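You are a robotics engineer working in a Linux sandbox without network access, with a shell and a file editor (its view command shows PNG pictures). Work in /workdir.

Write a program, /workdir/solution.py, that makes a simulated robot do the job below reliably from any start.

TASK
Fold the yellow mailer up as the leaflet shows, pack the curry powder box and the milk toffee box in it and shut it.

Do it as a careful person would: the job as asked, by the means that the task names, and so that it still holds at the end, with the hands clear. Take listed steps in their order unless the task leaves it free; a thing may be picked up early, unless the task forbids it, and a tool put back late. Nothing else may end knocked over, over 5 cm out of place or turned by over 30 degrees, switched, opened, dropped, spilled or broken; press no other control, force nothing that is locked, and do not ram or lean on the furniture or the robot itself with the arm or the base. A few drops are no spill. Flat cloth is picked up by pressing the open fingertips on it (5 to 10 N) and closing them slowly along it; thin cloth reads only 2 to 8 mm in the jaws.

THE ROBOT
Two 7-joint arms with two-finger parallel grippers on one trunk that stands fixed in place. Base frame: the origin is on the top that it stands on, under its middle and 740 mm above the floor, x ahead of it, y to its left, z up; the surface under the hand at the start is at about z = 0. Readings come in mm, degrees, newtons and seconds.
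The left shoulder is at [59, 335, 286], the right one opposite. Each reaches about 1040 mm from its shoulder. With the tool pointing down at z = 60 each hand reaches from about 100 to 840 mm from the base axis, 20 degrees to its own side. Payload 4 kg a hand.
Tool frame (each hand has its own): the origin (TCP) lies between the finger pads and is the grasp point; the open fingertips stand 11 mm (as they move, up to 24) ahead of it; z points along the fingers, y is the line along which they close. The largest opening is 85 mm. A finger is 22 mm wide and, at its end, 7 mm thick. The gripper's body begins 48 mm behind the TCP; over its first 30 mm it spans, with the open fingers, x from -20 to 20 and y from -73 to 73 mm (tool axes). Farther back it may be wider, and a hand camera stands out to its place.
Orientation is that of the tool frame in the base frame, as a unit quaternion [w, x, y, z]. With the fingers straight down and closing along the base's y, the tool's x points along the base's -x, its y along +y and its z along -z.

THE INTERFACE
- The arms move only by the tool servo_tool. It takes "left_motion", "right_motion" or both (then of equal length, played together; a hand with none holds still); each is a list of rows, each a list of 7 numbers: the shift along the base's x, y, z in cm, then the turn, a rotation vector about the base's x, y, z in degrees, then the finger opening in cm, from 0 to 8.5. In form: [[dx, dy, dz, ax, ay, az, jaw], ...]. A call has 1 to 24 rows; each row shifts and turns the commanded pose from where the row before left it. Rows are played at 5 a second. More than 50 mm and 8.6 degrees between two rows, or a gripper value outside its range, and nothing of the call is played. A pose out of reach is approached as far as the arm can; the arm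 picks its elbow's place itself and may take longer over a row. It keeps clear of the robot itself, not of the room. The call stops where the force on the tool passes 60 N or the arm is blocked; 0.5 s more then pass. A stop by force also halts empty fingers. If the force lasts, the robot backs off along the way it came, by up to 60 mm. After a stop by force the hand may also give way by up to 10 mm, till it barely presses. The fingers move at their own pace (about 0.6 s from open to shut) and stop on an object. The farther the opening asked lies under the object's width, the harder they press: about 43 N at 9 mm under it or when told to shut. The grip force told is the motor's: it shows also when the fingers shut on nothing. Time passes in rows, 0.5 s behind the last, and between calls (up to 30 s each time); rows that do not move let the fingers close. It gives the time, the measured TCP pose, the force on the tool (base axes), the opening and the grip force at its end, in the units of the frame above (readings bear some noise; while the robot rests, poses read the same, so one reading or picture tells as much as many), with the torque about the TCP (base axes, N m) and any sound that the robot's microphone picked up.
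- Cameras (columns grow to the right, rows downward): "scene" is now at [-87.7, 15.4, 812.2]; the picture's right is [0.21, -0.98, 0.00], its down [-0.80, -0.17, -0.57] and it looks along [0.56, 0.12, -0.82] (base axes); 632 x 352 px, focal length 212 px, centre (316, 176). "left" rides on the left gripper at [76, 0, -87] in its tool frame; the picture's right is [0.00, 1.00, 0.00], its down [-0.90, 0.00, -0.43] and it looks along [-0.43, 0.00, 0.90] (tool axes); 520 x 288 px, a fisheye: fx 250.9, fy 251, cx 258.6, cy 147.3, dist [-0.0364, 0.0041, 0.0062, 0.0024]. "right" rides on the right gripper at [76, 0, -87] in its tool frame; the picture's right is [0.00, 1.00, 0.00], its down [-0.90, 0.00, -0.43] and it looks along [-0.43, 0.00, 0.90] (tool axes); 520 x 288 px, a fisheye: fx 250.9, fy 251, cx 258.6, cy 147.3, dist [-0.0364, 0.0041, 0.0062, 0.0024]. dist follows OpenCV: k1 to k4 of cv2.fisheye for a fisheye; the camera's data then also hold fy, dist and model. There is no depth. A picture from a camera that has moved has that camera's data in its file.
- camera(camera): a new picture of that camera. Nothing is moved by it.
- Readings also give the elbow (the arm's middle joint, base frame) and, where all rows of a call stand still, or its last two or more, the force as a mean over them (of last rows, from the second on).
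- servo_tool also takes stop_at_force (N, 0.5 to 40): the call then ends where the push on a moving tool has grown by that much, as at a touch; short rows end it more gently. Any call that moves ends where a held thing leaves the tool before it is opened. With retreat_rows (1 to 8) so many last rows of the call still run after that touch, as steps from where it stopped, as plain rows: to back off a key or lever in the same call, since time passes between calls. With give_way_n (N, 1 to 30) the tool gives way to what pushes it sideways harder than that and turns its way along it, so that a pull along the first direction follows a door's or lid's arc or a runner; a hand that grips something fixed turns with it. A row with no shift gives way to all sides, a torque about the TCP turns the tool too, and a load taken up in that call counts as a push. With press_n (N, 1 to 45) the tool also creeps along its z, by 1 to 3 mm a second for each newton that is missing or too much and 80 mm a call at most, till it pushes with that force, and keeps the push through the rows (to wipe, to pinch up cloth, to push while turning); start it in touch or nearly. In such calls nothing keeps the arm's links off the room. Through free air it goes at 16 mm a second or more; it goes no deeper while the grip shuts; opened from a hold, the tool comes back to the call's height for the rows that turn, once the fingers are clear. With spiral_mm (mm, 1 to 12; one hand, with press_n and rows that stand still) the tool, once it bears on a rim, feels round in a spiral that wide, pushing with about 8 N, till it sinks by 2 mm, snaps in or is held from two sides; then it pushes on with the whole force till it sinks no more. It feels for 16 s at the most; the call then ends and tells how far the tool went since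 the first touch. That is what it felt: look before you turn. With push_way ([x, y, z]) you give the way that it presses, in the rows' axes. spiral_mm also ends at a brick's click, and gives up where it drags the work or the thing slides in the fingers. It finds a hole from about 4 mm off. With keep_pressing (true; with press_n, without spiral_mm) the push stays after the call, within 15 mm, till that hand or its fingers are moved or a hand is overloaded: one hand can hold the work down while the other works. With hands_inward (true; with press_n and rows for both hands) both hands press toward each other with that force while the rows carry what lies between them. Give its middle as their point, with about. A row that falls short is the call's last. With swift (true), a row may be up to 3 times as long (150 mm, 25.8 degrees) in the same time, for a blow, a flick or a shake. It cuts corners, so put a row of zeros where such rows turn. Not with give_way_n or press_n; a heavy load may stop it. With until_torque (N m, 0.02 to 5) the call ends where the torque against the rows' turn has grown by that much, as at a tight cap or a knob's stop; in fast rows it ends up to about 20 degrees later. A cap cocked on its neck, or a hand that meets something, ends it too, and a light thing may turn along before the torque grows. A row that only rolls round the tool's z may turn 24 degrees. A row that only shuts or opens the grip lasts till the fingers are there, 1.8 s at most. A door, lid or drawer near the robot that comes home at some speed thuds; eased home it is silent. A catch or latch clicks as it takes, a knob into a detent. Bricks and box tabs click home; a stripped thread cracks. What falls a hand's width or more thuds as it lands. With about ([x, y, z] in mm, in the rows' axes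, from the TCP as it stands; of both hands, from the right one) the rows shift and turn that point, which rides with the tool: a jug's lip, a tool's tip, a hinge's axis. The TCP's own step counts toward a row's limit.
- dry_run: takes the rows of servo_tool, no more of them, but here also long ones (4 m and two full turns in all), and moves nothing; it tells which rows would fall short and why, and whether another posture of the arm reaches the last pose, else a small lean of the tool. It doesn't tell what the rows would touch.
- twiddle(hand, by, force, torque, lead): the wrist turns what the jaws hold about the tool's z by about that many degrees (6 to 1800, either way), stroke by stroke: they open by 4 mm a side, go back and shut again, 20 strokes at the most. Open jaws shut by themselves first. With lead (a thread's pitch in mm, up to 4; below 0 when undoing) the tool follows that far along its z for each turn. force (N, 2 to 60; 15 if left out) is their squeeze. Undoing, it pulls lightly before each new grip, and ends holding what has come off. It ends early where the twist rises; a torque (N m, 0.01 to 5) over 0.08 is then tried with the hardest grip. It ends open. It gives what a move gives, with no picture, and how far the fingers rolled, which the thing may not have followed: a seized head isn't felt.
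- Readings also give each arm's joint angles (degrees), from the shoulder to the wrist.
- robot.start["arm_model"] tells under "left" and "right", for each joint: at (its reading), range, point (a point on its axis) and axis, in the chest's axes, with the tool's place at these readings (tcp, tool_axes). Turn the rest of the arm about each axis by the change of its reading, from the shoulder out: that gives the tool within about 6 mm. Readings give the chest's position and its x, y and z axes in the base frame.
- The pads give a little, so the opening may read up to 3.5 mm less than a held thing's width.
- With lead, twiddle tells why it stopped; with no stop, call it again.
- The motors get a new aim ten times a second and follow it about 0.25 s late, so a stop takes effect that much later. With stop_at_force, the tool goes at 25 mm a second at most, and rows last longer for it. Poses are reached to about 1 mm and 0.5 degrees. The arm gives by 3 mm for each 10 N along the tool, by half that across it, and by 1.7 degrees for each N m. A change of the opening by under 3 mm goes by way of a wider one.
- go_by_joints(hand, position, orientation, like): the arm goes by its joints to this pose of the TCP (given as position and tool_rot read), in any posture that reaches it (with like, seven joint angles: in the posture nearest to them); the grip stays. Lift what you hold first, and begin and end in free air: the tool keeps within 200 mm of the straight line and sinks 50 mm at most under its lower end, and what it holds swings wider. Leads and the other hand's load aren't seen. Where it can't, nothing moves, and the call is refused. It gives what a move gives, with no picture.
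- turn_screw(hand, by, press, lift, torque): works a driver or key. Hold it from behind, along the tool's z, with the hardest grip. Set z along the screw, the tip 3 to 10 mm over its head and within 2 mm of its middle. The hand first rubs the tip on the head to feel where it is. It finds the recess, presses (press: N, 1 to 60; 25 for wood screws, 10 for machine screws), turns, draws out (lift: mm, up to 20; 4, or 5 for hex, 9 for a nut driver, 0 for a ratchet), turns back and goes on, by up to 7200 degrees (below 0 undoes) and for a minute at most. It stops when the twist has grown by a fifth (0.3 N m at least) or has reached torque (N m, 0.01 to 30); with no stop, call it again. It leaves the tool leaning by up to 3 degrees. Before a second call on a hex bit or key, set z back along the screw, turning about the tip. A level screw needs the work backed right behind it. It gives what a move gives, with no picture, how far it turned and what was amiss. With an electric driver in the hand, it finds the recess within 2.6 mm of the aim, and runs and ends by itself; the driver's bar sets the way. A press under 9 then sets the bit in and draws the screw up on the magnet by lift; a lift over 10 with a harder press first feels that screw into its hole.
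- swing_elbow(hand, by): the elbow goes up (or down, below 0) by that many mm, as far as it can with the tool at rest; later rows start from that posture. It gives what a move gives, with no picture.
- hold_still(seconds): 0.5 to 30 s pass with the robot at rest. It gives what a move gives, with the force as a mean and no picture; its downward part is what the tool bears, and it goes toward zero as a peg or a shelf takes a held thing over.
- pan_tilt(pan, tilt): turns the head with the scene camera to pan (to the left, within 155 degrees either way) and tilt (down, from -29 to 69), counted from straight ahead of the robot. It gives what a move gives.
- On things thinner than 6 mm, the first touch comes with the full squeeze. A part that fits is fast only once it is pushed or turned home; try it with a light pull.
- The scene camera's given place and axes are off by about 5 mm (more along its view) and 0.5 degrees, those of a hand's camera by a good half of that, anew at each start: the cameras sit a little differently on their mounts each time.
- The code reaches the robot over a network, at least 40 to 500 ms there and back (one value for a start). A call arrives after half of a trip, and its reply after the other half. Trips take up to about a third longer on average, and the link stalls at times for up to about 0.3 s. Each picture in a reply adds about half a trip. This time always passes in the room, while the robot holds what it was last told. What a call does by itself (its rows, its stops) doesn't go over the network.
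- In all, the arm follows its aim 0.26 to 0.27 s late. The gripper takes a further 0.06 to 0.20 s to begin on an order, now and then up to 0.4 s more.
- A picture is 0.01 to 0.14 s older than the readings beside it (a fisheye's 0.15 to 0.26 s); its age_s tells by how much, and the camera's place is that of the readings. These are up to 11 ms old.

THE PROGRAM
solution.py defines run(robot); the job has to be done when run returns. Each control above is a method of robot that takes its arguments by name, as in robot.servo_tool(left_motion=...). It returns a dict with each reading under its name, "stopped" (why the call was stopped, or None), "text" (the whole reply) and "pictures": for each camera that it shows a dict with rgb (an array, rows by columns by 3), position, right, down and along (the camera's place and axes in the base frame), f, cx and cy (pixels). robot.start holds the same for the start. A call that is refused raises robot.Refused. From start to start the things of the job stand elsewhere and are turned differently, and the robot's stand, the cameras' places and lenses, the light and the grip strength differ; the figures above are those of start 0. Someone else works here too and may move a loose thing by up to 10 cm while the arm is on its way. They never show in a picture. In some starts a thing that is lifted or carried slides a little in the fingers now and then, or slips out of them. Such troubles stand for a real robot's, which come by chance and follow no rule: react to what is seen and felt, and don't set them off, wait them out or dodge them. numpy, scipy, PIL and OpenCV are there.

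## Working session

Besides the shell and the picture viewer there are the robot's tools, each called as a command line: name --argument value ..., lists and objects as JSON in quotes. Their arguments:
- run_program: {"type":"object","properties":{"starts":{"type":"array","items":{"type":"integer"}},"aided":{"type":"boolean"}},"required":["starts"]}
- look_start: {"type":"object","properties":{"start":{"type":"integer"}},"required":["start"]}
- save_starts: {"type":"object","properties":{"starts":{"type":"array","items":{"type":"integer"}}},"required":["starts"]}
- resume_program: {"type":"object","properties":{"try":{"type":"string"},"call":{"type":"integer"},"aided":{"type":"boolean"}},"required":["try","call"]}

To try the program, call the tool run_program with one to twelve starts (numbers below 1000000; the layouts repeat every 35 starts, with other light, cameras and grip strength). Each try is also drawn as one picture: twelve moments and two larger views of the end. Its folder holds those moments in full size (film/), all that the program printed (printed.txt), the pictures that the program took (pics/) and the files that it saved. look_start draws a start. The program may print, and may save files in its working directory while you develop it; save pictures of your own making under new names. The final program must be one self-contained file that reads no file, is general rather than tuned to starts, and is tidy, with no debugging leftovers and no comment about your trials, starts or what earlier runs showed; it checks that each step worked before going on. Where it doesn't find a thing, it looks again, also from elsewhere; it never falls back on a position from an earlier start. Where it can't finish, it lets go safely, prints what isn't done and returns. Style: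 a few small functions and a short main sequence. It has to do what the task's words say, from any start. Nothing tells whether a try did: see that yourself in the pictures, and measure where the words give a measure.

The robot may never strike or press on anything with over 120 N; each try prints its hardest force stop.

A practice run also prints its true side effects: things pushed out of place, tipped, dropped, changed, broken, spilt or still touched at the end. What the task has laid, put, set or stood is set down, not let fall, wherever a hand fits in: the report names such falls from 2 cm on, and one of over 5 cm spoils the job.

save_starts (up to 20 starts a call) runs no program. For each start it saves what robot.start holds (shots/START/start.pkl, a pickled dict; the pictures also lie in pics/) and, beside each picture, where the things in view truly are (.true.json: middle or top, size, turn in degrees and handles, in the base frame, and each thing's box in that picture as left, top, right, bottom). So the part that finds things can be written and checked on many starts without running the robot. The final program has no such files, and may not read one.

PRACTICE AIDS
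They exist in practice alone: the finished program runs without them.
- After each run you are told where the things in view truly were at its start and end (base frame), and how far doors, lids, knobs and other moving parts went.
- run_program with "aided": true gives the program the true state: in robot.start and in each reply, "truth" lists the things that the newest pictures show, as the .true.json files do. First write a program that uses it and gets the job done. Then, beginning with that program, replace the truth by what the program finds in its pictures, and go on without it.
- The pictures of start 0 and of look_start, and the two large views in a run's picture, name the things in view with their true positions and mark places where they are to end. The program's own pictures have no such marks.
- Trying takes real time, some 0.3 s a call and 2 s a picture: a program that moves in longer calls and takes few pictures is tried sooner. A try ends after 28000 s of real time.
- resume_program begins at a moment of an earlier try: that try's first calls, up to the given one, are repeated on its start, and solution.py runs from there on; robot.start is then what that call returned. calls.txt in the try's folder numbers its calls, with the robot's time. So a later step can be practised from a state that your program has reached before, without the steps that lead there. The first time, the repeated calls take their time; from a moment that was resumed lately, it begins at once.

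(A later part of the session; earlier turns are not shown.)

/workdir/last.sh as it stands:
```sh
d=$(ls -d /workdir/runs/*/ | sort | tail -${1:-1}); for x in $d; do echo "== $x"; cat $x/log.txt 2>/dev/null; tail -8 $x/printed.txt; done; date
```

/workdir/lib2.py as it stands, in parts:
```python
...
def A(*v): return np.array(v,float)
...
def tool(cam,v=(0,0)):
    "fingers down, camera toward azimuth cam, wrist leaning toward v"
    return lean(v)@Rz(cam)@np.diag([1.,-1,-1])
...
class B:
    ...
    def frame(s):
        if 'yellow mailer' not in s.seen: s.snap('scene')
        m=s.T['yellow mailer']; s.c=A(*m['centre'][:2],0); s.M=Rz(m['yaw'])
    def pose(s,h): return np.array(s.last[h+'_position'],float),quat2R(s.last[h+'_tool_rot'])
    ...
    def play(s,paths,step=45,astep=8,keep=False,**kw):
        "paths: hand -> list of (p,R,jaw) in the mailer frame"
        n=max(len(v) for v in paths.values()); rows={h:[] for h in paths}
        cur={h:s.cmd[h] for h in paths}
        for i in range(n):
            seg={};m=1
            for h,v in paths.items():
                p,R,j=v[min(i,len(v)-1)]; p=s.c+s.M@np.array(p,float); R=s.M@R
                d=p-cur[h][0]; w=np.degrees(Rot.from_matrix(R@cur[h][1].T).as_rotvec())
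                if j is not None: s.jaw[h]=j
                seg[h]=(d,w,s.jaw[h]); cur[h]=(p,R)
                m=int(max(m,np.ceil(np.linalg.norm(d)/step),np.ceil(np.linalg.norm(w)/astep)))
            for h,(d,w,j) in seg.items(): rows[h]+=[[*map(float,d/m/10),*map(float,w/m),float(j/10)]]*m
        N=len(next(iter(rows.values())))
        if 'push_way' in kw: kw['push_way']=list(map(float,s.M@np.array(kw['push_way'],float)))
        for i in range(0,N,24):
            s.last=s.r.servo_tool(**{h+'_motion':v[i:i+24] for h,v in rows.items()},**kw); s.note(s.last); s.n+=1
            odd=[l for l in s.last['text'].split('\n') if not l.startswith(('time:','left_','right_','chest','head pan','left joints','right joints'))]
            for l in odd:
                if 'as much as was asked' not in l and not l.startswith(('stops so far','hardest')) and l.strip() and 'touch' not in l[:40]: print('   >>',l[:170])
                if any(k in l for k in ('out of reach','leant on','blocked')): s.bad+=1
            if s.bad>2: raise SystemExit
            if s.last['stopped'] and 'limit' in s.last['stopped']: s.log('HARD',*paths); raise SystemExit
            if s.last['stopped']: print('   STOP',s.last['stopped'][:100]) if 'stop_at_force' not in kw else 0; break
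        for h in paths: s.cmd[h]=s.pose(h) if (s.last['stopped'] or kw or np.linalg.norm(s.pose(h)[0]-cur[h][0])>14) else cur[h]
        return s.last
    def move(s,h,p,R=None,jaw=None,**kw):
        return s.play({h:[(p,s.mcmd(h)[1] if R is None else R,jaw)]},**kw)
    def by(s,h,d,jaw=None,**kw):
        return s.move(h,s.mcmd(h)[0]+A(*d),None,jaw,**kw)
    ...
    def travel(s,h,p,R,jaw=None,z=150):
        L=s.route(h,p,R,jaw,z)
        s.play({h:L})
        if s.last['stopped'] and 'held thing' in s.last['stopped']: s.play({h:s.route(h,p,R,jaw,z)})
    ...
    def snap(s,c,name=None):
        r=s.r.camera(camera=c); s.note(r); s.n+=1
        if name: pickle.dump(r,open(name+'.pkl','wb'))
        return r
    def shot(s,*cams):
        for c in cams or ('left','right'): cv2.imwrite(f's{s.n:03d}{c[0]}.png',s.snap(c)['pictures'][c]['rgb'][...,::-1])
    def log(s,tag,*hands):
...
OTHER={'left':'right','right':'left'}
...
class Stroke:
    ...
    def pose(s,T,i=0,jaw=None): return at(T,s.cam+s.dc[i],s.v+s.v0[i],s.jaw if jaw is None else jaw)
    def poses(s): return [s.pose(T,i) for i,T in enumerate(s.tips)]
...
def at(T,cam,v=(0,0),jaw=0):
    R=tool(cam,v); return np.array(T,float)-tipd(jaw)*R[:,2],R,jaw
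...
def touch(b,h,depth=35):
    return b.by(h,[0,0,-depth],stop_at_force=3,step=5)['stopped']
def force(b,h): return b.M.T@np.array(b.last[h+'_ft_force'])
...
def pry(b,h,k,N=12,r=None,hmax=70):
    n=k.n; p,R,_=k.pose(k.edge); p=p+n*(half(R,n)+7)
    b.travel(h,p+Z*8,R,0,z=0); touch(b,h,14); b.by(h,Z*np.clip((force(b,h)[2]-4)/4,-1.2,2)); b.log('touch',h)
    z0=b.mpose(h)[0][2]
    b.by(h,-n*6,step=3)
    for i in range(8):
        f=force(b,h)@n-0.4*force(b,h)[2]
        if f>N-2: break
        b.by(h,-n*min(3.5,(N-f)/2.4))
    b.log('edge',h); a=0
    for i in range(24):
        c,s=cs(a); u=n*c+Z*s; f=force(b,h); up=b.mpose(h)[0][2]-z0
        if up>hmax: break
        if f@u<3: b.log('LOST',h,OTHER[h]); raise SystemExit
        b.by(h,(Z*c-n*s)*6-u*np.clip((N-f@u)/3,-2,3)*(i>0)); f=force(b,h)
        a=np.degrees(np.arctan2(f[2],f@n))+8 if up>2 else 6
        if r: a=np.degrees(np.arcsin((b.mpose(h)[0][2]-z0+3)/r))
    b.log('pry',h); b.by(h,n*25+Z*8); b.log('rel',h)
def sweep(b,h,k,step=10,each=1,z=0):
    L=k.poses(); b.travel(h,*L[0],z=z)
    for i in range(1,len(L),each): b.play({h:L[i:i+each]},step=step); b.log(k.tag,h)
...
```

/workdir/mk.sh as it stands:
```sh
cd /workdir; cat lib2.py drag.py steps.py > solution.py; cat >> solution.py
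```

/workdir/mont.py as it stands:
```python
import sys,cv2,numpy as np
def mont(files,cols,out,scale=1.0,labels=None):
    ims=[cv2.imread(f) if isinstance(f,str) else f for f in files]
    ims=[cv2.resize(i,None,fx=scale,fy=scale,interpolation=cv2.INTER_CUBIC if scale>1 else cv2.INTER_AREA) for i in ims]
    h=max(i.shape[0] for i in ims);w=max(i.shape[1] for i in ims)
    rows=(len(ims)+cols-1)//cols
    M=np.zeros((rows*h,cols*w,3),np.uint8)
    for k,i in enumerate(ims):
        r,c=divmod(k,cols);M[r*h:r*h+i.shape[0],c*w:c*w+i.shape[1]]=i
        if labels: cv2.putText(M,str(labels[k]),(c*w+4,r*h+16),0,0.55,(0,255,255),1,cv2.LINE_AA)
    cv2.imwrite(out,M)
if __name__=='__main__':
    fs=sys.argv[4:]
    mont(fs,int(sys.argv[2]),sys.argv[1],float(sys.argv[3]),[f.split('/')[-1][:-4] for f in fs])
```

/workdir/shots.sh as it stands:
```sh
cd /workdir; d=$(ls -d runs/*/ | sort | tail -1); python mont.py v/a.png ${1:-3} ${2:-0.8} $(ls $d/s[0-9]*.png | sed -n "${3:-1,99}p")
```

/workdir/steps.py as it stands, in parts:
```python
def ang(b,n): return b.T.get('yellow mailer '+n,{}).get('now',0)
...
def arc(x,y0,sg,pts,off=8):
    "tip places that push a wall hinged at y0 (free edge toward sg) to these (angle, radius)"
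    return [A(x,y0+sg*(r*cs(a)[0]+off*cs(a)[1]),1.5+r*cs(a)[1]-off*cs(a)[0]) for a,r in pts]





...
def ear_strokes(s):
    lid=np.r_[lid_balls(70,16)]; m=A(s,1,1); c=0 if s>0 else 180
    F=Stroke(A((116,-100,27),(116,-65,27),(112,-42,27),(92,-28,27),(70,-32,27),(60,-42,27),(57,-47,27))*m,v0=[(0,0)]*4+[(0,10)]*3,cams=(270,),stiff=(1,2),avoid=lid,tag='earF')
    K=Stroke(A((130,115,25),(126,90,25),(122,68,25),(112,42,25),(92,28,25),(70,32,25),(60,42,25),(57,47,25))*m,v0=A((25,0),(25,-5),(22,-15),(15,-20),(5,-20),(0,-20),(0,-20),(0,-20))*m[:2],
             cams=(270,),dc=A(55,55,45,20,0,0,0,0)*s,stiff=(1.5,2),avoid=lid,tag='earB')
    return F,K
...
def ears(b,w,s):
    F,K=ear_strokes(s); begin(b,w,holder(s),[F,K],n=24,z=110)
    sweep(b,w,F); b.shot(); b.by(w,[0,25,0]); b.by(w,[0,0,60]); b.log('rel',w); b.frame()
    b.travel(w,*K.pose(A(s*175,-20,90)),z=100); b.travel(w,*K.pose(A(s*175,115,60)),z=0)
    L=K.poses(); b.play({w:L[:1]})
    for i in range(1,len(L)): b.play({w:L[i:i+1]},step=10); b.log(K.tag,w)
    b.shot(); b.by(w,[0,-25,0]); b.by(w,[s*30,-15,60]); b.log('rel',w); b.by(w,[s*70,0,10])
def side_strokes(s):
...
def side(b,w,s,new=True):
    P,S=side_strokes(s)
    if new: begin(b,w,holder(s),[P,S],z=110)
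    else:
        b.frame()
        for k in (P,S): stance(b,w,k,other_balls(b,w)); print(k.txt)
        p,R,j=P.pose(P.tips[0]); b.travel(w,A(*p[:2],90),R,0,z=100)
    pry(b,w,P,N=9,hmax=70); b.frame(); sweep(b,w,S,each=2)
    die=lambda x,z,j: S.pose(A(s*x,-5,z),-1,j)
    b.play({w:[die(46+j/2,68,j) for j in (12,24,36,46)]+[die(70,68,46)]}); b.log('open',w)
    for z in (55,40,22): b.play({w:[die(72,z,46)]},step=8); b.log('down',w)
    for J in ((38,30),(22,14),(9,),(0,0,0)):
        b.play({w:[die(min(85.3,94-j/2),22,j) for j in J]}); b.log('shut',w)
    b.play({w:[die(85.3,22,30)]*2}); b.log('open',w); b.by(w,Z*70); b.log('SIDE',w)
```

resume_program --try "034_start12" --call 117 --aided true

```text
start 12: the program ran to its end; ended at 317 s after 84 calls; force stops 0; side effects: parcel is still touched; parcel left inner is still touched; picture: runs/038_start12/film.png
truly, at the start (base frame, mm): yellow mailer middle [466.0, 427.0, 2.0], turned -174.0 degrees; curry powder box middle [843.0, 416.0, 9.0], turned 21.0 degrees; yellow mailer inside top [466.0, 423.0, 3.0], turned -174.0 degrees; milk toffee box middle [213.0, 219.0, 9.0], turned -95.0 degrees; leaflet middle [530.0, 46.0, 133.0], turned 180.0 degrees; yellow mailer front wall middle [457.0, 509.0, 2.0], turned to 0.0 degrees (shut 90.0, open 0.0); yellow mailer right front ear middle [350.0, 496.0, 2.0], turned to -0.0 degrees (shut 90.0, open 0.0); yellow mailer right outer wall middle [348.0, 414.0, 2.0], turned to -0.0 degrees (shut 90.0, open 0.0); yellow mailer right wall top middle [314.0, 411.0, 2.0], turned to -0.0 degrees (shut 90.0, open 0.0); yellow mailer back wall middle [475.0, 346.0, 2.0], turned to -0.0 degrees (shut 90.0, open 0.0); yellow mailer right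 back ear middle [368.0, 336.0, 2.0], turned to 0.0 degrees (shut 90.0, open 0.0); yellow mailer right inner wall middle [281.0, 407.0, 2.0], turned to -0.0 degrees (shut 90.0, open 0.0); yellow mailer left front ear middle [564.0, 519.0, 2.0], turned to -0.0 degrees (shut 90.0, open 0.0); yellow mailer left outer wall middle [584.0, 440.0, 2.0], turned to -0.0 degrees (shut 90.0, open 0.0); yellow mailer left back ear middle [581.0, 359.0, 2.0], turned to 0.0 degrees (shut 90.0, open 0.0); yellow mailer left wall top middle [618.0, 444.0, 2.0], turned to -0.0 degrees (shut 90.0, open 0.0)
truly, at the end (base frame, mm): yellow mailer middle [370.0, 396.0, 2.0], turned -113.0 degrees; curry powder box middle [843.0, 416.0, 9.0], turned 21.0 degrees; yellow mailer inside top [374.0, 395.0, 3.0], turned -113.0 degrees; milk toffee box middle [199.0, -59.0, 9.0], turned -95.0 degrees; yellow mailer left inner wall middle [439.0, 555.0, 28.0], turned to 39.8 degrees (shut 90.0, open 0.0); yellow mailer back wall middle [435.0, 368.0, 25.0], turned to 51.4 degrees (shut 90.0, open 0.0); yellow mailer right back ear middle [383.0, 296.0, 38.0], turned to 85.1 degrees (shut 90.0, open 0.0); yellow mailer right front ear middle [293.0, 338.0, 38.0], turned to 90.6 degrees (shut 90.0, open 0.0); yellow mailer left wall top middle [431.0, 536.0, 3.0], turned to 13.9 degrees (shut 90.0, open 0.0); yellow mailer front wall middle [308.0, 423.0, 27.0], turned to 57.9 degrees (shut 90.0, open 0.0); yellow mailer right outer wall middle [323.0, 287.0, 2.0], turned to 0.4 degrees (shut 90.0, open 0.0); yellow mailer left outer wall middle [418.0, 505.0, 2.0], turned to 0.7 degrees (shut 90.0, open 0.0); yellow mailer left front ear middle [361.0, 496.0, 38.0], turned to 82.7 degrees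 (shut 90.0, open 0.0); yellow mailer right wall top middle [309.0, 256.0, 2.0], turned to 0.6 degrees (shut 90.0, open 0.0); yellow mailer left back ear middle [452.0, 454.0, 38.0], turned to 87.7 degrees (shut 90.0, open 0.0); yellow mailer lid middle [472.0, 352.0, 94.0], turned to 13.3 degrees (shut 90.0, open 0.0)
truly, parts that move: yellow mailer front wall turns from 90 (shut) to 0 (open) degrees: 0 at the start, 0 to 87.5 on the way, 57.9 at the end; yellow mailer right front ear turns from 90 (shut) to 0 (open) degrees: -0 at the start, -6.2 to 165.7 on the way, 90.6 at the end; yellow mailer right outer wall turns from 90 (shut) to 0 (open) degrees: -0 at the start, -0.1 to 0.4 on the way, 0.4 at the end; yellow mailer right wall top turns from 90 (shut) to 0 (open) degrees: -0 at the start, -0 to 1.2 on the way, 0.6 at the end; yellow mailer back wall turns from 90 (shut) to 0 (open) degrees: -0 at the start, -0 to 83.1 on the way, 51.4 at the end; yellow mailer right back ear turns from 90 (shut) to 0 (open) degrees: 0 at the start, -1 to 160.2 on the way, 85.1 at the end; yellow mailer right inner wall turns from 90 (shut) to 0 (open) degrees: -0 at the start, -0.1 to -0 on the way, -0.1 at the end; yellow mailer left front ear turns from 90 (shut) to 0 (open) degrees: -0 at the start, -6.2 to 153.6 on the way, 82.7 at the end
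```

```bash
cd /workdir; ./last.sh | cut -c1-150 | head -90; ./shots.sh
```

```text
== /workdir/runs/038_start12/
1 START | rfe=-6 Lid=17 B=69 F=74
st hold l cam 180 lean [-5. -5.] bad 0 other=29 card=37
st earF r cam 270 lean [10. 0.] bad 0 other=35
st earB r cam 270 lean [5. -5.] bad 21 other=28 room=14 card=26
10 hold L[-54 -4 3] f[2 -4 23] | lfe=-6
12 earF R[116 -65 29] f[-1 0 0] | rfe=2 F=86
13 earF R[111 -42 28] f[1 -2 1] | rfe=49
14 earF R[93 -27 27] f[2 -1 -1] | rfe=104
15 earF R[70 -31 28] f[0 1 1] | rfe=140 F=66
16 earF R[59 -41 29] f[0 1 1] | rfe=158 F=59
17 earF R[56 -46 28] f[1 0 0] | rfe=166 F=56
21 rel R[55 -22 88] f[0 -1 0] | rfe=91 F=58
25 earB R[126 93 26] f[0 0 0] |
26 earB R[122 70 26] f[2 1 0] | rbe=18 B=79
27 earB R[112 42 27] f[1 0 2] | rbe=56 B=83
28 earB R[92 29 25] f[1 1 0] | rbe=99 B=80
29 earB R[70 33 25] f[1 -1 1] | rbe=136 B=66
30 earB R[61 43 26] f[0 -1 1] | rbe=152 B=55
31 earB R[57 49 26] f[0 0 1] | rbe=160 B=52
>> right hand out of reach, approached as far as the arm can: row 2 (row 2: the arm would meet the other arm; short by 21.0 mm and 0.0 degrees)
35 rel R[79 12 66] f[0 -1 0] | rbe=86
st hold r cam 45 lean [15. -5.] bad 0 other=28 card=28
st earF l cam 270 lean [0. 0.] bad 0
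st earB l cam 270 lean [-5. 0.] bad 0 other=28 card=27
43 hold R[51 3 4] f[10 -1 24] | B=53 | m[-0.2 -6.3 2. ] yaw-110
45 earF L[-116 -68 20] f[-3 -4 3] | lfe=49 rfe=89 F=60 | m[-2.6 4.4 2. ] yaw-113
46 earF L[-114 -47 23] f[-5 -8 11] | lfe=76 rfe=86 F=64 | m[-3.8 10.3 2. ] yaw-116
47 earF L[-108 -32 23] f[-24 -7 3] | lfe=118 F=66 | m[-0.7 13.6 2. ] yaw-118
48 earF L[-53 -29 23] f[-1 1 1] | lfe=148 B=56 rfe=113 F=64 Lid=15 | m[22.3 6. 2. ] yaw-114
49 earF L[-60 -43 27] f[0 1 0] | lfe=140 rfe=91 F=45 | m[22.3 6. 2. ] yaw-114
50 earF L[-57 -47 26] f[-1 1 0] | lfe=154 F=43 | m[22.3 6. 2. ] yaw-114
54 rel L[-56 -21 86] f[0 0 0] | lfe=83 F=58 | m[22.3 6. 2. ] yaw-114
58 earB L[-125 90 24] f[0 0 -1] |
59 earB L[-121 68 25] f[-1 2 1] | lbe=27 B=67 Lid=13
60 earB L[-111 42 24] f[-2 -1 0] | lbe=62
61 earB L[-91 28 24] f[-2 0 0] | lbe=102
62 earB L[-68 32 24] f[-1 0 0] | lbe=142 B=63
63 earB L[-58 42 24] f[0 -2 1] | lbe=158 B=54
64 earB L[-56 47 24] f[0 0 0] | lbe=164 B=51
68 rel L[-85 8 84] f[0 0 0] | lbe=88
st pry l cam 180 lean [0. 0.] bad 0
st roll l cam 270 lean [-10. 0.] bad 0 other=28
73 touch L[-232 -25 -8] f[1 0 0] |
76 edge L[-226 -26 -6] f[-7 0 1] |
84 LOST L[-202 -25 36] f[-2 0 2] R[25 11 4] f[4 2 23] | li=40 lt=14
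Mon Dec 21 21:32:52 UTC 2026
```

```bash
cd /workdir; python - <<'EOF'
s=open('lib2.py').read()
s=s.replace("""        cur={h:s.cmd[h] for h in paths}
""","""        for h in paths:
            if np.linalg.norm(s.last[h+'_ft_force'])<2.5: s.cmd[h]=s.pose(h)
        cur={h:s.cmd[h] for h in paths}
""")
s=s.replace("""        if f@u<3: b.log('LOST',h,OTHER[h]); raise SystemExit""","""        if f@u<3 and up>25: break
        if f@u<2: b.log('LOST',h,OTHER[h]); raise SystemExit""")
s=s.replace("touch(b,h,14); b.by","touch(b,h,10); b.by")
open('lib2.py','w').write(s)
s=open('steps.py').read()
s=s.replace("(116,-100,27),(116,-65,27)","(116,-112,27),(116,-65,27)").replace("(60,-42,27),(57,-47,27))*m,v0=[(0,0)]*4+[(0,10)]*3","(60,-42,27))*m,v0=[(0,0)]*4+[(0,10)]*2")
s=s.replace("(60,42,25),(57,47,25))*m,v0=A((25,0),(25,-5),(22,-15),(15,-20),(5,-20),(0,-20),(0,-20),(0,-20))","(60,42,25))*m,v0=A((25,0),(25,-5),(22,-15),(15,-20),(5,-20),(0,-20),(0,-20))").replace("dc=A(55,55,45,20,0,0,0,0)","dc=A(55,55,45,20,0,0,0)")
s=s.replace("sweep(b,w,F); b.shot();","sweep(b,w,F,each=6);").replace("for i in range(1,len(L)): b.play({w:L[i:i+1]},step=10); b.log(K.tag,w)\n    b.shot(); b.by(w,[0,-25,0]); b.by(w,[s*30,-15,60])","b.play({w:L[1:]},step=10); b.log(K.tag,w)\n    b.by(w,[0,-15,0]); b.by(w,[s*10,0,50])")
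s=s.replace("pry(b,w,P,N=9,hmax=70); b.frame(); sweep(b,w,S,each=2)","pry(b,w,P,N=9,hmax=45); b.frame(); sweep(b,w,S); b.shot()")
s=s.replace("b.play({w:[die(85.3,22,30)]*2})","b.shot(); b.play({w:[die(85.3,22,30)]*2})")
s+='''def nudge(b,w):
    "push both walls upright so that they rest as high as they can"
    b.frame(); s=1 if w=='right' else -1
    for sg in (-1,1):
        K=Stroke(A((s*150,sg*110,25),(s*100,sg*110,25),(s*78,sg*90,25),(s*78,sg*62,25)),v0=(s*25*(sg>0),sg*20),cams=(90*sg,),tag='nudge')
'''
open('steps.py','w').write(s)
EOF
./mk.sh < run.txt
```

```text
(no output)
```

resume_program --try "034_start12" --call 117 --aided true

```text
start 12: the program ran to its end; ended at 347 s after 83 calls; force stops 0; side effects: parcel is still touched; picture: runs/039_start12/film.png
truly, at the start (base frame, mm): yellow mailer middle [466.0, 427.0, 2.0], turned -174.0 degrees; curry powder box middle [843.0, 416.0, 9.0], turned 21.0 degrees; yellow mailer inside top [466.0, 423.0, 3.0], turned -174.0 degrees; milk toffee box middle [213.0, 219.0, 9.0], turned -95.0 degrees; leaflet middle [530.0, 46.0, 133.0], turned 180.0 degrees; yellow mailer front wall middle [457.0, 509.0, 2.0], turned to 0.0 degrees (shut 90.0, open 0.0); yellow mailer right front ear middle [350.0, 496.0, 2.0], turned to -0.0 degrees (shut 90.0, open 0.0); yellow mailer right outer wall middle [348.0, 414.0, 2.0], turned to -0.0 degrees (shut 90.0, open 0.0); yellow mailer right wall top middle [314.0, 411.0, 2.0], turned to -0.0 degrees (shut 90.0, open 0.0); yellow mailer back wall middle [475.0, 346.0, 2.0], turned to -0.0 degrees (shut 90.0, open 0.0); yellow mailer right back ear middle [368.0, 336.0, 2.0], turned to 0.0 degrees (shut 90.0, open 0.0); yellow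 mailer right inner wall middle [281.0, 407.0, 2.0], turned to -0.0 degrees (shut 90.0, open 0.0); yellow mailer left front ear middle [564.0, 519.0, 2.0], turned to -0.0 degrees (shut 90.0, open 0.0); yellow mailer left outer wall middle [584.0, 440.0, 2.0], turned to -0.0 degrees (shut 90.0, open 0.0); yellow mailer left back ear middle [581.0, 359.0, 2.0], turned to 0.0 degrees (shut 90.0, open 0.0); yellow mailer left wall top middle [618.0, 444.0, 2.0], turned to -0.0 degrees (shut 90.0, open 0.0)
truly, at the end (base frame, mm): yellow mailer middle [370.0, 423.0, 2.0], turned -111.0 degrees; curry powder box middle [843.0, 416.0, 9.0], turned 21.0 degrees; yellow mailer inside top [373.0, 421.0, 3.0], turned -111.0 degrees; milk toffee box middle [199.0, -59.0, 9.0], turned -95.0 degrees; yellow mailer left inner wall middle [406.0, 520.0, 84.0], turned to 57.7 degrees (shut 90.0, open 0.0); yellow mailer right back ear middle [381.0, 323.0, 38.0], turned to 78.6 degrees (shut 90.0, open 0.0); yellow mailer left wall top middle [412.0, 536.0, 57.0], turned to 10.7 degrees (shut 90.0, open 0.0); yellow mailer right outer wall middle [328.0, 311.0, 2.0], turned to 0.6 degrees (shut 90.0, open 0.0); yellow mailer right front ear middle [295.0, 352.0, 37.0], turned to 70.7 degrees (shut 90.0, open 0.0); yellow mailer back wall middle [432.0, 399.0, 28.0], turned to 61.0 degrees (shut 90.0, open 0.0); yellow mailer left front ear middle [359.0, 519.0, 38.0], turned to 85.4 degrees (shut 90.0, open 0.0); yellow mailer left outer wall middle [406.0, 520.0, 28.0], turned to 58.9 degrees (shut 90.0, open 0.0); yellow mailer left back ear middle [444.0, 489.0, 38.0], turned to 80.6 degrees (shut 90.0, open 0.0); yellow mailer front wall middle [309.0, 445.0, 29.0], turned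 to 64.1 degrees (shut 90.0, open 0.0); yellow mailer right wall top middle [316.0, 279.0, 2.0], turned to 0.9 degrees (shut 90.0, open 0.0); yellow mailer left lid wing middle [493.0, 482.0, 103.0], turned to 0.2 degrees (shut 90.0, open 0.0)
truly, parts that move: yellow mailer front wall turns from 90 (shut) to 0 (open) degrees: 0 at the start, 0 to 85 on the way, 64.1 at the end; yellow mailer right front ear turns from 90 (shut) to 0 (open) degrees: -0 at the start, -6.2 to 164.6 on the way, 70.7 at the end; yellow mailer right outer wall turns from 90 (shut) to 0 (open) degrees: -0 at the start, -0.1 to 0.8 on the way, 0.6 at the end; yellow mailer right wall top turns from 90 (shut) to 0 (open) degrees: -0 at the start, -0 to 1.2 on the way, 0.9 at the end; yellow mailer back wall turns from 90 (shut) to 0 (open) degrees: -0 at the start, -0 to 69.3 on the way, 61 at the end; yellow mailer right back ear turns from 90 (shut) to 0 (open) degrees: 0 at the start, -1 to 154.1 on the way, 78.6 at the end; yellow mailer right inner wall turns from 90 (shut) to 0 (open) degrees: -0 at the start, -0.1 to -0 on the way, -0.1 at the end; yellow mailer left front ear turns from 90 (shut) to 0 (open) degrees: -0 at the start, -6.2 to 164 on the way, 85.4 at the end
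```

```bash
cd /workdir; ./last.sh | cut -c1-150 | grep -v "^st " | head -90; ./shots.sh 2 1
```

```text
== /workdir/runs/039_start12/
1 START | rfe=-6 Lid=17 B=69 F=74
10 hold L[-55 0 3] f[3 -4 23] | lfe=-6
12 earF R[59 -41 26] f[0 1 1] | rfe=164 F=59 | m[-0.9 2.9 2. ] yaw-106
14 rel R[60 -16 87] f[1 0 0] | rfe=84 | m[-0.9 2.9 2. ] yaw-106
18 earB R[61 41 25] f[0 -1 1] | rbe=154 B=58
20 rel R[70 28 75] f[0 0 0] | rbe=80
28 hold R[52 3 4] f[4 5 15] | rfe=78 F=85 | m[-0.1 -10.4 2. ] yaw-110
30 earF L[-60 -42 28] f[1 1 0] | lfe=164 F=66 rfe=71 | m[-1.9 -0.7 2. ] yaw-111
32 rel L[-60 -17 88] f[1 0 0] | lfe=86 | m[-1.9 -0.7 2. ] yaw-111
36 earB L[-58 41 25] f[-1 0 0] | lbe=156 Lid=13
38 rel L[-69 28 75] f[-1 -1 0] | lbe=81
43 touch L[-233 -25 -2] f[-1 1 1] |
47 edge L[-226 -25 -2] f[-8 -2 0] |
56 pry L[-198 -24 45] f[-3 1 1] | li=42 lt=16
57 rel L[-222 -26 51] f[-1 0 0] | li=17 lt=3
59 roll L[-205 -5 8] f[-3 0 2] | li=31 lt=10
60 roll L[-189 -4 31] f[-1 0 0] | li=36 lt=14 lo=9
61 roll L[-179 -6 55] f[0 0 0] | li=34 lo=20
62 roll L[-162 -5 77] f[-1 0 0] | li=31 lt=11 lo=36
63 roll L[-140 -5 93] f[0 0 1] | li=32 lo=50
64 roll L[-115 -5 103] f[-1 0 0] | li=29 lo=65
65 roll L[-96 -3 107] f[0 0 -1] | lt=10 lo=75
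66 roll L[-79 -4 101] f[-1 0 1] | lo=85 lbe=86
67 roll L[-62 -6 92] f[-1 1 2] | li=31 lt=12 lo=95 lfe=101 lbe=98
68 roll L[-50 -6 80] f[-1 1 1] | li=42 lt=19 lo=99 lfe=110 lbe=106
69 roll L[-47 -5 68] f[0 -1 2] | li=60 lt=23
72 open L[-70 -5 68] f[0 -1 2] j46.8 | li=87 lt=21 lfe=85 lo=58 lbe=80
73 down L[-78 -5 62] f[-5 -3 18] j47.9 | li=93 lo=50 lbe=69 B=59
74 down L[-88 -5 57] f[-13 -6 39] j50.4 | lo=42 lbe=60 B=63
75 down L[-69 -4 22] f[-11 -5 35] j62.5 | li=88 lo=68 lt=24 lbe=89 B=58
76 shut L[-72 -4 21] f[-5 -3 37] j58.9 | lo=66 lbe=86
77 shut L[-76 -3 21] f[-2 -4 37] j58.9 | li=94 lo=63 lt=20 lbe=82
78 shut L[-76 -3 20] f[-2 -3 35] j58.5 | B=60
79 shut L[-76 -3 20] f[-2 -3 35] j58.5 |
>> stopped in row 1 (left hand): the held thing left the tool; the commanded pose is now the measured one
STOP stopped in row 1 (left hand): the held thing left the tool; the commanded pose is now the measured o
82 open L[-85 -3 23] f[-3 -1 4] j53.1 | lo=54 lbe=78
83 SIDE L[-84 -4 88] f[0 0 1] j34.8 | li=51 lt=10 lo=63 lbe=81
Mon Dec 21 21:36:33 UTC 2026
```

View /workdir/v/a.png

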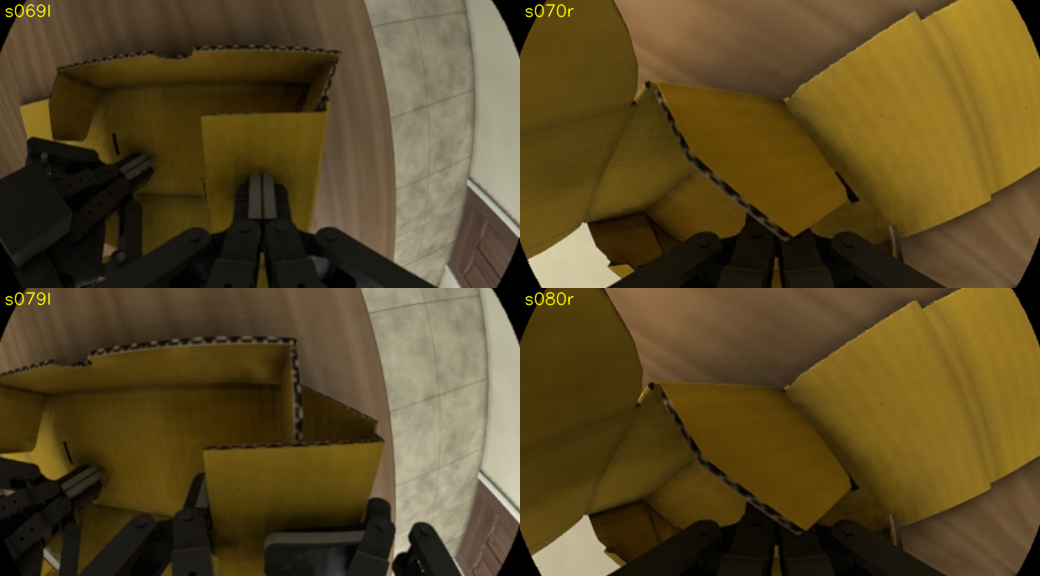

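```bash
cd /workdir; python - <<'EOF'
s=open('steps.py').read()
i=s.index("    pry(b,w,P,N=9"); j=s.index("def nudge")
s=s[:i]+'''    pry(b,w,P,N=9,hmax=45); b.frame()
    def die(x,z,j,a=0):
        "inner finger's tip at x,z"
        R=tool(270,S.v*[0,1]+[s*a,0]); return at(A(s*x,-5,z)+j/2*R[:,1]*np.sign(R[0,1]*s),270,S.v*[0,1]+[s*a,0],j)
    L=S.poses(); b.travel(w,*L[0],z=0); b.play({w:L[1:7]},step=12); b.log('up',w)
    for q in [(104,105,40,5),(85,102,46,5),(68,94,46,8),(56,82,46,10),(50,68,46,10),(49,55,46,8),(49,40,46,4),(49,24,46,0)]:
        b.play({w:[die(*q)]},step=8); b.log('over',w)
    b.shot(w)
    for J in ((38,30),(22,14),(9,),(0,0,0)):
        b.play({w:[die(min(85.3-j/2,94-j),24,j) for j in J]}); b.log('shut',w)
    b.shot(w); b.play({w:[die(70,24,30)]*2}); b.play({w:[die(70,24,30)]*2}); b.log('open',w); b.by(w,Z*70); b.log('SIDE',w); b.shot(w)
'''
open('steps.py','w').write(s)
EOF
cat > run.txt <<'EOF'
def run(robot):
    b=B(robot); b.jaw={'left':0,'right':0}; b.snap('scene'); b.frame(); b.log('START')
    side(b,'left',-1,False)
EOF
./mk.sh < run.txt
```

```text
(no output)
```

resume_program --try "039_start12" --call 156 --aided true

```text
start 12: the program ran to its end; ended at 340 s after 40 calls; force stops 0; side effects: parcel is still touched; picture: runs/040_start12/film.png
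truly, at the start (base frame, mm): yellow mailer middle [466.0, 427.0, 2.0], turned -174.0 degrees; curry powder box middle [843.0, 416.0, 9.0], turned 21.0 degrees; yellow mailer inside top [466.0, 423.0, 3.0], turned -174.0 degrees; milk toffee box middle [213.0, 219.0, 9.0], turned -95.0 degrees; leaflet middle [530.0, 46.0, 133.0], turned 180.0 degrees; yellow mailer front wall middle [457.0, 509.0, 2.0], turned to 0.0 degrees (shut 90.0, open 0.0); yellow mailer right front ear middle [350.0, 496.0, 2.0], turned to -0.0 degrees (shut 90.0, open 0.0); yellow mailer right outer wall middle [348.0, 414.0, 2.0], turned to -0.0 degrees (shut 90.0, open 0.0); yellow mailer right wall top middle [314.0, 411.0, 2.0], turned to -0.0 degrees (shut 90.0, open 0.0); yellow mailer back wall middle [475.0, 346.0, 2.0], turned to -0.0 degrees (shut 90.0, open 0.0); yellow mailer right back ear middle [368.0, 336.0, 2.0], turned to 0.0 degrees (shut 90.0, open 0.0); yellow mailer right inner wall middle [281.0, 407.0, 2.0], turned to -0.0 degrees (shut 90.0, open 0.0); yellow mailer left front ear middle [564.0, 519.0, 2.0], turned to -0.0 degrees (shut 90.0, open 0.0); yellow mailer left outer wall middle [584.0, 440.0, 2.0], turned to -0.0 degrees (shut 90.0, open 0.0); yellow mailer left back ear middle [581.0, 359.0, 2.0], turned to 0.0 degrees (shut 90.0, open 0.0); yellow mailer left wall top middle [618.0, 444.0, 2.0], turned to -0.0 degrees (shut 90.0, open 0.0)
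truly, at the end (base frame, mm): yellow mailer middle [363.0, 395.0, 2.0], turned -106.0 degrees; curry powder box middle [843.0, 416.0, 9.0], turned 21.0 degrees; yellow mailer inside top [367.0, 394.0, 3.0], turned -106.0 degrees; milk toffee box middle [199.0, -59.0, 9.0], turned -95.0 degrees; yellow mailer back wall middle [429.0, 376.0, 27.0], turned to 55.4 degrees (shut 90.0, open 0.0); yellow mailer right back ear middle [386.0, 296.0, 38.0], turned to 79.6 degrees (shut 90.0, open 0.0); yellow mailer front wall middle [305.0, 412.0, 30.0], turned to 71.6 degrees (shut 90.0, open 0.0); yellow mailer right front ear middle [299.0, 319.0, 36.0], turned to 74.2 degrees (shut 90.0, open 0.0); yellow mailer right outer wall middle [330.0, 281.0, 2.0], turned to 0.9 degrees (shut 90.0, open 0.0); yellow mailer left front ear middle [349.0, 501.0, 35.0], turned to 55.3 degrees (shut 90.0, open 0.0); yellow mailer left lid wing middle [490.0, 462.0, 99.0], turned to 0.2 degrees (shut 90.0, open 0.0); yellow mailer left back ear middle [458.0, 479.0, 26.0], turned to 1.1 degrees (shut 90.0, open 0.0); yellow mailer left outer wall middle [396.0, 509.0, 2.0], turned to 0.5 degrees (shut 90.0, open 0.0); yellow mailer lid middle [462.0, 366.0, 99.0], turned to 14.9 degrees (shut 90.0, open 0.0); yellow mailer right wall top middle [321.0, 248.0, 3.0], turned to 0.7 degrees (shut 90.0, open 0.0); yellow mailer left wall top middle [406.0, 542.0, 4.0], turned to 27.5 degrees (shut 90.0, open 0.0)
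truly, parts that move: yellow mailer front wall turns from 90 (shut) to 0 (open) degrees: 0 at the start, 0 to 92.7 on the way, 71.6 at the end; yellow mailer right front ear turns from 90 (shut) to 0 (open) degrees: -0 at the start, -6.2 to 161.4 on the way, 74.2 at the end; yellow mailer right outer wall turns from 90 (shut) to 0 (open) degrees: -0 at the start, -0.1 to 0.9 on the way, 0.9 at the end; yellow mailer right wall top turns from 90 (shut) to 0 (open) degrees: -0 at the start, -0 to 1.2 on the way, 0.7 at the end; yellow mailer back wall turns from 90 (shut) to 0 (open) degrees: -0 at the start, -0 to 69.3 on the way, 55.4 at the end; yellow mailer right back ear turns from 90 (shut) to 0 (open) degrees: 0 at the start, -1 to 157.3 on the way, 79.6 at the end; yellow mailer right inner wall turns from 90 (shut) to 0 (open) degrees: -0 at the start, -0.1 to -0 on the way, -0.1 at the end; yellow mailer left front ear turns from 90 (shut) to 0 (open) degrees: -0 at the start, -6.2 to 108.4 on the way, 55.3 at the end
```

```bash
cd /workdir; ./last.sh | cut -c1-150 | grep -v "^st " | head -90; ./shots.sh 3 0.8
```

```text
== /workdir/runs/040_start12/
1 START | B=55 rbe=80 rfe=74 F=72 lfe=56 Lid=15
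6 touch L[-234 -24 -2] f[0 -1 0] |
9 edge L[-227 -25 -2] f[-7 -2 0] |
18 pry L[-203 -24 48] f[-3 1 2] | li=16 lt=36
19 rel L[-226 -26 54] f[1 -1 0] | li=2 lt=12
22 up L[-114 -5 104] f[0 0 0] | | m[1.5 -1.6 2. ] yaw-106
23 over L[-124 -4 103] f[0 -1 0] j40.1 | | m[1.5 -1.6 2. ] yaw-106
24 over L[-109 -5 100] f[0 0 0] j45.8 | | m[1.5 -1.6 2. ] yaw-106
25 over L[-89 -5 90] f[0 -1 0] j45.8 | lt=28 | m[1.5 -1.6 2. ] yaw-106
26 over L[-81 -5 78] f[-1 0 0] j45.8 | | m[1.5 -1.6 2. ] yaw-106
27 over L[-72 -4 64] f[0 -1 1] j45.8 | | m[0.6 -1.9 2. ] yaw-106
28 over L[-72 -6 52] f[0 0 0] j45.8 | | m[0.6 -1.9 2. ] yaw-106
29 over L[-71 -5 38] f[0 0 1] j45.8 | | m[0.6 -1.9 2. ] yaw-106
30 over L[-72 -6 24] f[0 -1 -1] j45.8 | | m[0.6 -1.9 2. ] yaw-106
32 shut L[-79 -5 24] f[0 0 -1] j30.1 | | m[0.6 -1.9 2. ] yaw-106
33 shut L[-85 -6 24] f[1 0 0] j13.7 | | m[0.6 -1.9 2. ] yaw-106
34 shut L[-85 -4 24] f[1 0 0] j8.8 | | m[0.6 -1.9 2. ] yaw-106
35 shut L[-86 -5 25] f[0 0 1] | | m[0.6 -1.9 2. ] yaw-106
38 open L[-85 -5 24] f[1 1 0] j30.2 | | m[0.6 -1.9 2. ] yaw-106
39 SIDE L[-85 -5 94] f[0 0 0] j30.2 | | m[0.6 -1.9 2. ] yaw-106
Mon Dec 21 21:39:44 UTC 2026
```

```bash
cd /workdir; sed -i "s/pry(b,w,P,N=9,hmax=45)/pry(b,w,P,N=5,r=127,hmax=75)/" steps.py
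python - <<'EOF'
s=open('lib2.py').read()
s=s.replace("if f>N-2: break","if f>N*.8: break").replace("        if f@u<3 and up>25: break\n        if f@u<2: b.log('LOST',h,OTHER[h]); raise SystemExit","        if N<6 and i%2==0: b.log('p',h)")
s=s.replace("b.by(h,-n*6,step=3)","b.by(h,-n*4,step=3)").replace("min(3.5,(N-f)/2.4)","np.clip((N-f)/2.4,0.7,3.5)")
open('lib2.py','w').write(s)
EOF
cat > run.txt <<'EOF'
def run(robot):
    b=B(robot); b.jaw={'left':0,'right':0}; b.snap('scene'); b.frame(); b.log('START')
    b.by('left',[0,30,200]); b.by('right',[0,0,60]); b.travel('left',*at([-100,-30,250],200))
    ears(b,'right',1); ears(b,'left',-1); b.log('EARS'); side(b,'left',-1,False)
EOF
./mk.sh < run.txt
```

```text
(no output)
```

resume_program --try "034_start12" --call 117 --aided true

```text
start 12: the program ran to its end; ended at 341 s after 75 calls; force stops 1, the hardest at 62 N; side effects: parcel is still touched; parcel left side is still touched; parcel left inner is still touched; picture: runs/041_start12/film.png
truly, at the start (base frame, mm): yellow mailer middle [466.0, 427.0, 2.0], turned -174.0 degrees; curry powder box middle [843.0, 416.0, 9.0], turned 21.0 degrees; yellow mailer inside top [466.0, 423.0, 3.0], turned -174.0 degrees; milk toffee box middle [213.0, 219.0, 9.0], turned -95.0 degrees; leaflet middle [530.0, 46.0, 133.0], turned 180.0 degrees; yellow mailer front wall middle [457.0, 509.0, 2.0], turned to 0.0 degrees (shut 90.0, open 0.0); yellow mailer right front ear middle [350.0, 496.0, 2.0], turned to -0.0 degrees (shut 90.0, open 0.0); yellow mailer right outer wall middle [348.0, 414.0, 2.0], turned to -0.0 degrees (shut 90.0, open 0.0); yellow mailer right wall top middle [314.0, 411.0, 2.0], turned to -0.0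 degrees (shut 90.0, open 0.0); yellow mailer back wall middle [475.0, 346.0, 2.0], turned to -0.0 degrees (shut 90.0, open 0.0); yellow mailer right back ear middle [368.0, 336.0, 2.0], turned to 0.0 degrees (shut 90.0, open 0.0); yellow mailer right inner wall middle [281.0, 407.0, 2.0], turned to -0.0 degrees (shut 90.0, open 0.0); yellow mailer left front ear middle [564.0, 519.0, 2.0], turned to -0.0 degrees (shut 90.0, open 0.0); yellow mailer left outer wall middle [584.0, 440.0, 2.0], turned to -0.0 degrees (shut 90.0, open 0.0); yellow mailer left back ear middle [581.0, 359.0, 2.0], turned to 0.0 degrees (shut 90.0, open 0.0); yellow mailer left wall top middle [618.0, 444.0, 2.0], turned to -0.0 degrees (shut 90.0, open 0.0)
truly, at the end (base frame, mm): yellow mailer middle [364.0, 403.0, 2.0], turned -107.0 degrees; curry powder box middle [843.0, 416.0, 9.0], turned 21.0 degrees; yellow mailer inside top [368.0, 401.0, 3.0], turned -107.0 degrees; milk toffee box middle [199.0, -59.0, 9.0], turned -95.0 degrees; yellow mailer left wall top middle [389.0, 483.0, 65.0], turned to 44.8 degrees (shut 90.0, open 0.0); yellow mailer left inner wall middle [381.0, 458.0, 50.0], turned to 78.3 degrees (shut 90.0, open 0.0); yellow mailer left outer wall middle [390.0, 486.0, 32.0], turned to 91.3 degrees (shut 90.0, open 0.0); yellow mailer left front ear middle [347.0, 496.0, 38.0], turned to 92.9 degrees (shut 90.0, open 0.0); yellow mailer left back ear middle [434.0, 469.0, 38.0], turned to 92.8 degrees (shut 90.0, open 0.0); yellow mailer right back ear middle [384.0, 303.0, 38.0], turned to 78.8 degrees (shut 90.0, open 0.0); yellow mailer back wall middle [429.0, 383.0, 28.0], turned to 58.4 degrees (shut 90.0, open 0.0); yellow mailer right front ear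 middle [296.0, 331.0, 37.0], turned to 80.9 degrees (shut 90.0, open 0.0); yellow mailer right outer wall middle [329.0, 289.0, 2.0], turned to 0.3 degrees (shut 90.0, open 0.0); yellow mailer front wall middle [303.0, 422.0, 29.0], turned to 64.2 degrees (shut 90.0, open 0.0); yellow mailer left lid wing middle [489.0, 468.0, 101.0], turned to 0.2 degrees (shut 90.0, open 0.0); yellow mailer right wall top middle [319.0, 256.0, 2.0], turned to 0.6 degrees (shut 90.0, open 0.0)
truly, parts that move: yellow mailer front wall turns from 90 (shut) to 0 (open) degrees: 0 at the start, 0 to 83.8 on the way, 64.2 at the end; yellow mailer right front ear turns from 90 (shut) to 0 (open) degrees: -0 at the start, -6.2 to 164 on the way, 80.9 at the end; yellow mailer right outer wall turns from 90 (shut) to 0 (open) degrees: -0 at the start, -0.1 to 0.7 on the way, 0.3 at the end; yellow mailer right wall top turns from 90 (shut) to 0 (open) degrees: -0 at the start, -0 to 1.2 on the way, 0.6 at the end; yellow mailer back wall turns from 90 (shut) to 0 (open) degrees: -0 at the start, -0 to 69.3 on the way, 58.4 at the end; yellow mailer right back ear turns from 90 (shut) to 0 (open) degrees: 0 at the start, -1 to 154.1 on the way, 78.8 at the end; yellow mailer right inner wall turns from 90 (shut) to 0 (open) degrees: -0 at the start, -0.1 to -0 on the way, -0.1 at the end; yellow mailer left front ear turns from 90 (shut) to 0 (open) degrees: -0 at the start, -6.2 to 136.5 on the way, 92.9 at the end
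```

```bash
cd /workdir; ./last.sh | cut -c1-150 | grep -v "^st " | tail -n +10 | head -90; ./shots.sh 3 0.8
```

```text
32 rel L[-60 -17 88] f[0 1 0] | lfe=69 F=64 | m[14.7 3.5 2. ] yaw-108
36 earB L[-60 41 25] f[-1 -1 1] | lbe=156 Lid=12
38 rel L[-69 28 75] f[0 0 0] | lbe=81
39 EARS |
44 touch L[-234 -25 -2] f[0 0 0] |
49 edge L[-227 -25 -2] f[-5 -1 0] |
49 p L[-227 -25 -2] f[-5 -1 0] |
51 p L[-226 -25 9] f[-5 -1 0] | li=3 lt=3 lo=3
53 p L[-224 -25 23] f[-4 1 1] | li=6 lt=7 lo=6
55 p L[-220 -24 34] f[-4 -1 1] | li=9 lt=10 lo=8
57 p L[-215 -25 45] f[-4 0 0] | li=12 lt=13 lo=11
59 p L[-208 -24 56] f[-4 1 1] | li=14 lt=16 lo=14
61 p L[-201 -24 66] f[-2 -1 0] | lt=19 lo=18
63 pry L[-192 -25 74] f[-1 0 0] | lt=26 lo=21
64 rel L[-218 -24 80] f[-1 0 0] | li=-0 lt=7 lo=4
67 up L[-115 -5 103] f[0 0 1] | li=40 lt=25 lo=46 | m[4.4 -0.7 2. ] yaw-107
68 over L[-123 -6 104] f[0 0 0] j40.2 | lo=54 | m[4.4 -0.7 2. ] yaw-107
69 over L[-108 -5 101] f[-1 -1 1] j45.4 | li=43 lt=27 lo=61 lfe=74 | m[4.4 -0.7 2. ] yaw-107
70 over L[-90 -5 91] f[0 -1 2] j46.0 | li=49 lt=30 lo=68 lfe=78 | m[4.4 -0.7 2. ] yaw-107
71 over L[-79 -5 77] f[0 1 1] j46.0 | li=59 lt=34 lo=71 lfe=80 | m[3.5 -1. 2. ] yaw-107
72 over L[-76 -5 68] f[-4 -1 12] j46.9 | li=41 lt=60 | m[3.5 -1. 2. ] yaw-107
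73 over L[-71 -5 55] f[1 0 10] j50.6 | lt=48 li=60 lo=91 lfe=93 lbe=102 | m[3.5 -1. 2. ] yaw-107
74 over L[-68 -5 48] f[7 -1 28] j51.9 | lt=18 li=99 lo=100 lfe=112 lbe=108 | m[3.5 -1. 2. ] yaw-107
>> stopped in row 2 (left hand): the force on the tool passed its limit at 62 N (the readings are from after the stop); the commanded pose is now the 
75 HARD L[-68 -6 45] f[-1 -1 3] j46.9 | lt=44 li=79 lo=93 lfe=98 lbe=97 | m[3.8 -1.9 2. ] yaw-107
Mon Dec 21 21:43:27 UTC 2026ls: cannot access 'runs/041_start12//s[0-9]*.png': No such file or directory
Traceback (most recent call last):
  File "/workdir/mont.py", line 14, in <module>
    mont(fs,int(sys.argv[2]),sys.argv[1],float(sys.argv[3]),[f.split('/')[-1][:-4] for f in fs])
    ~~~~^^^^^^^^^^^^^^^^^^^^^^^^^^^^^^^^^^^^^^^^^^^^^^^^^^^^^^^^^^^^^^^^^^^^^^^^^^^^^^^^^^^^^^^^
  File "/workdir/mont.py", line 5, in mont
    h=max(i.shape[0] for i in ims);w=max(i.shape[1] for i in ims)
ValueError: max() iterable argument is empty
```

```bash
cd /workdir; cat >> steps.py <<'EOF'
def crease(b,w,sg,x,fmax=35):
    b.frame(); v=A(0,sg*12); cam=180
    P=[A(x,sg*120,30)]+arc(x,sg*51.5,sg,[(a,48) for a in (80,100,120,135,145,152,158,164,170,176,182,188,194)])
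    if sg<0: b.travel(w,*at(P[0],cam,v),z=110)
    b.play({w:[at(p,cam,v) for p in P[1:6]]},step=12)
    for p in P[6:]:
        b.play({w:[at(p,cam,v*0.5)]}); b.log('cr',w)
        if np.linalg.norm(force(b,w))>fmax or ang(b,'front wall' if sg<0 else 'back wall')>163: break
    b.play({w:[at(p,cam,v) for p in P[5::-1]]},step=15); b.log('rel',w)
EOF
cat > run.txt <<'EOF'
def run(robot):
    b=B(robot); b.jaw={'left':0,'right':0}; b.snap('scene'); b.frame(); b.log('START')
    crease(b,'left',1,20); b.by('left',[0,60,0]); b.by('left',[0,0,230]); b.by('left',[0,-250,0]); crease(b,'left',-1,30); b.snap('scene'); b.log('END')
EOF
./mk.sh < run.txt
```

```text
(no output)
```

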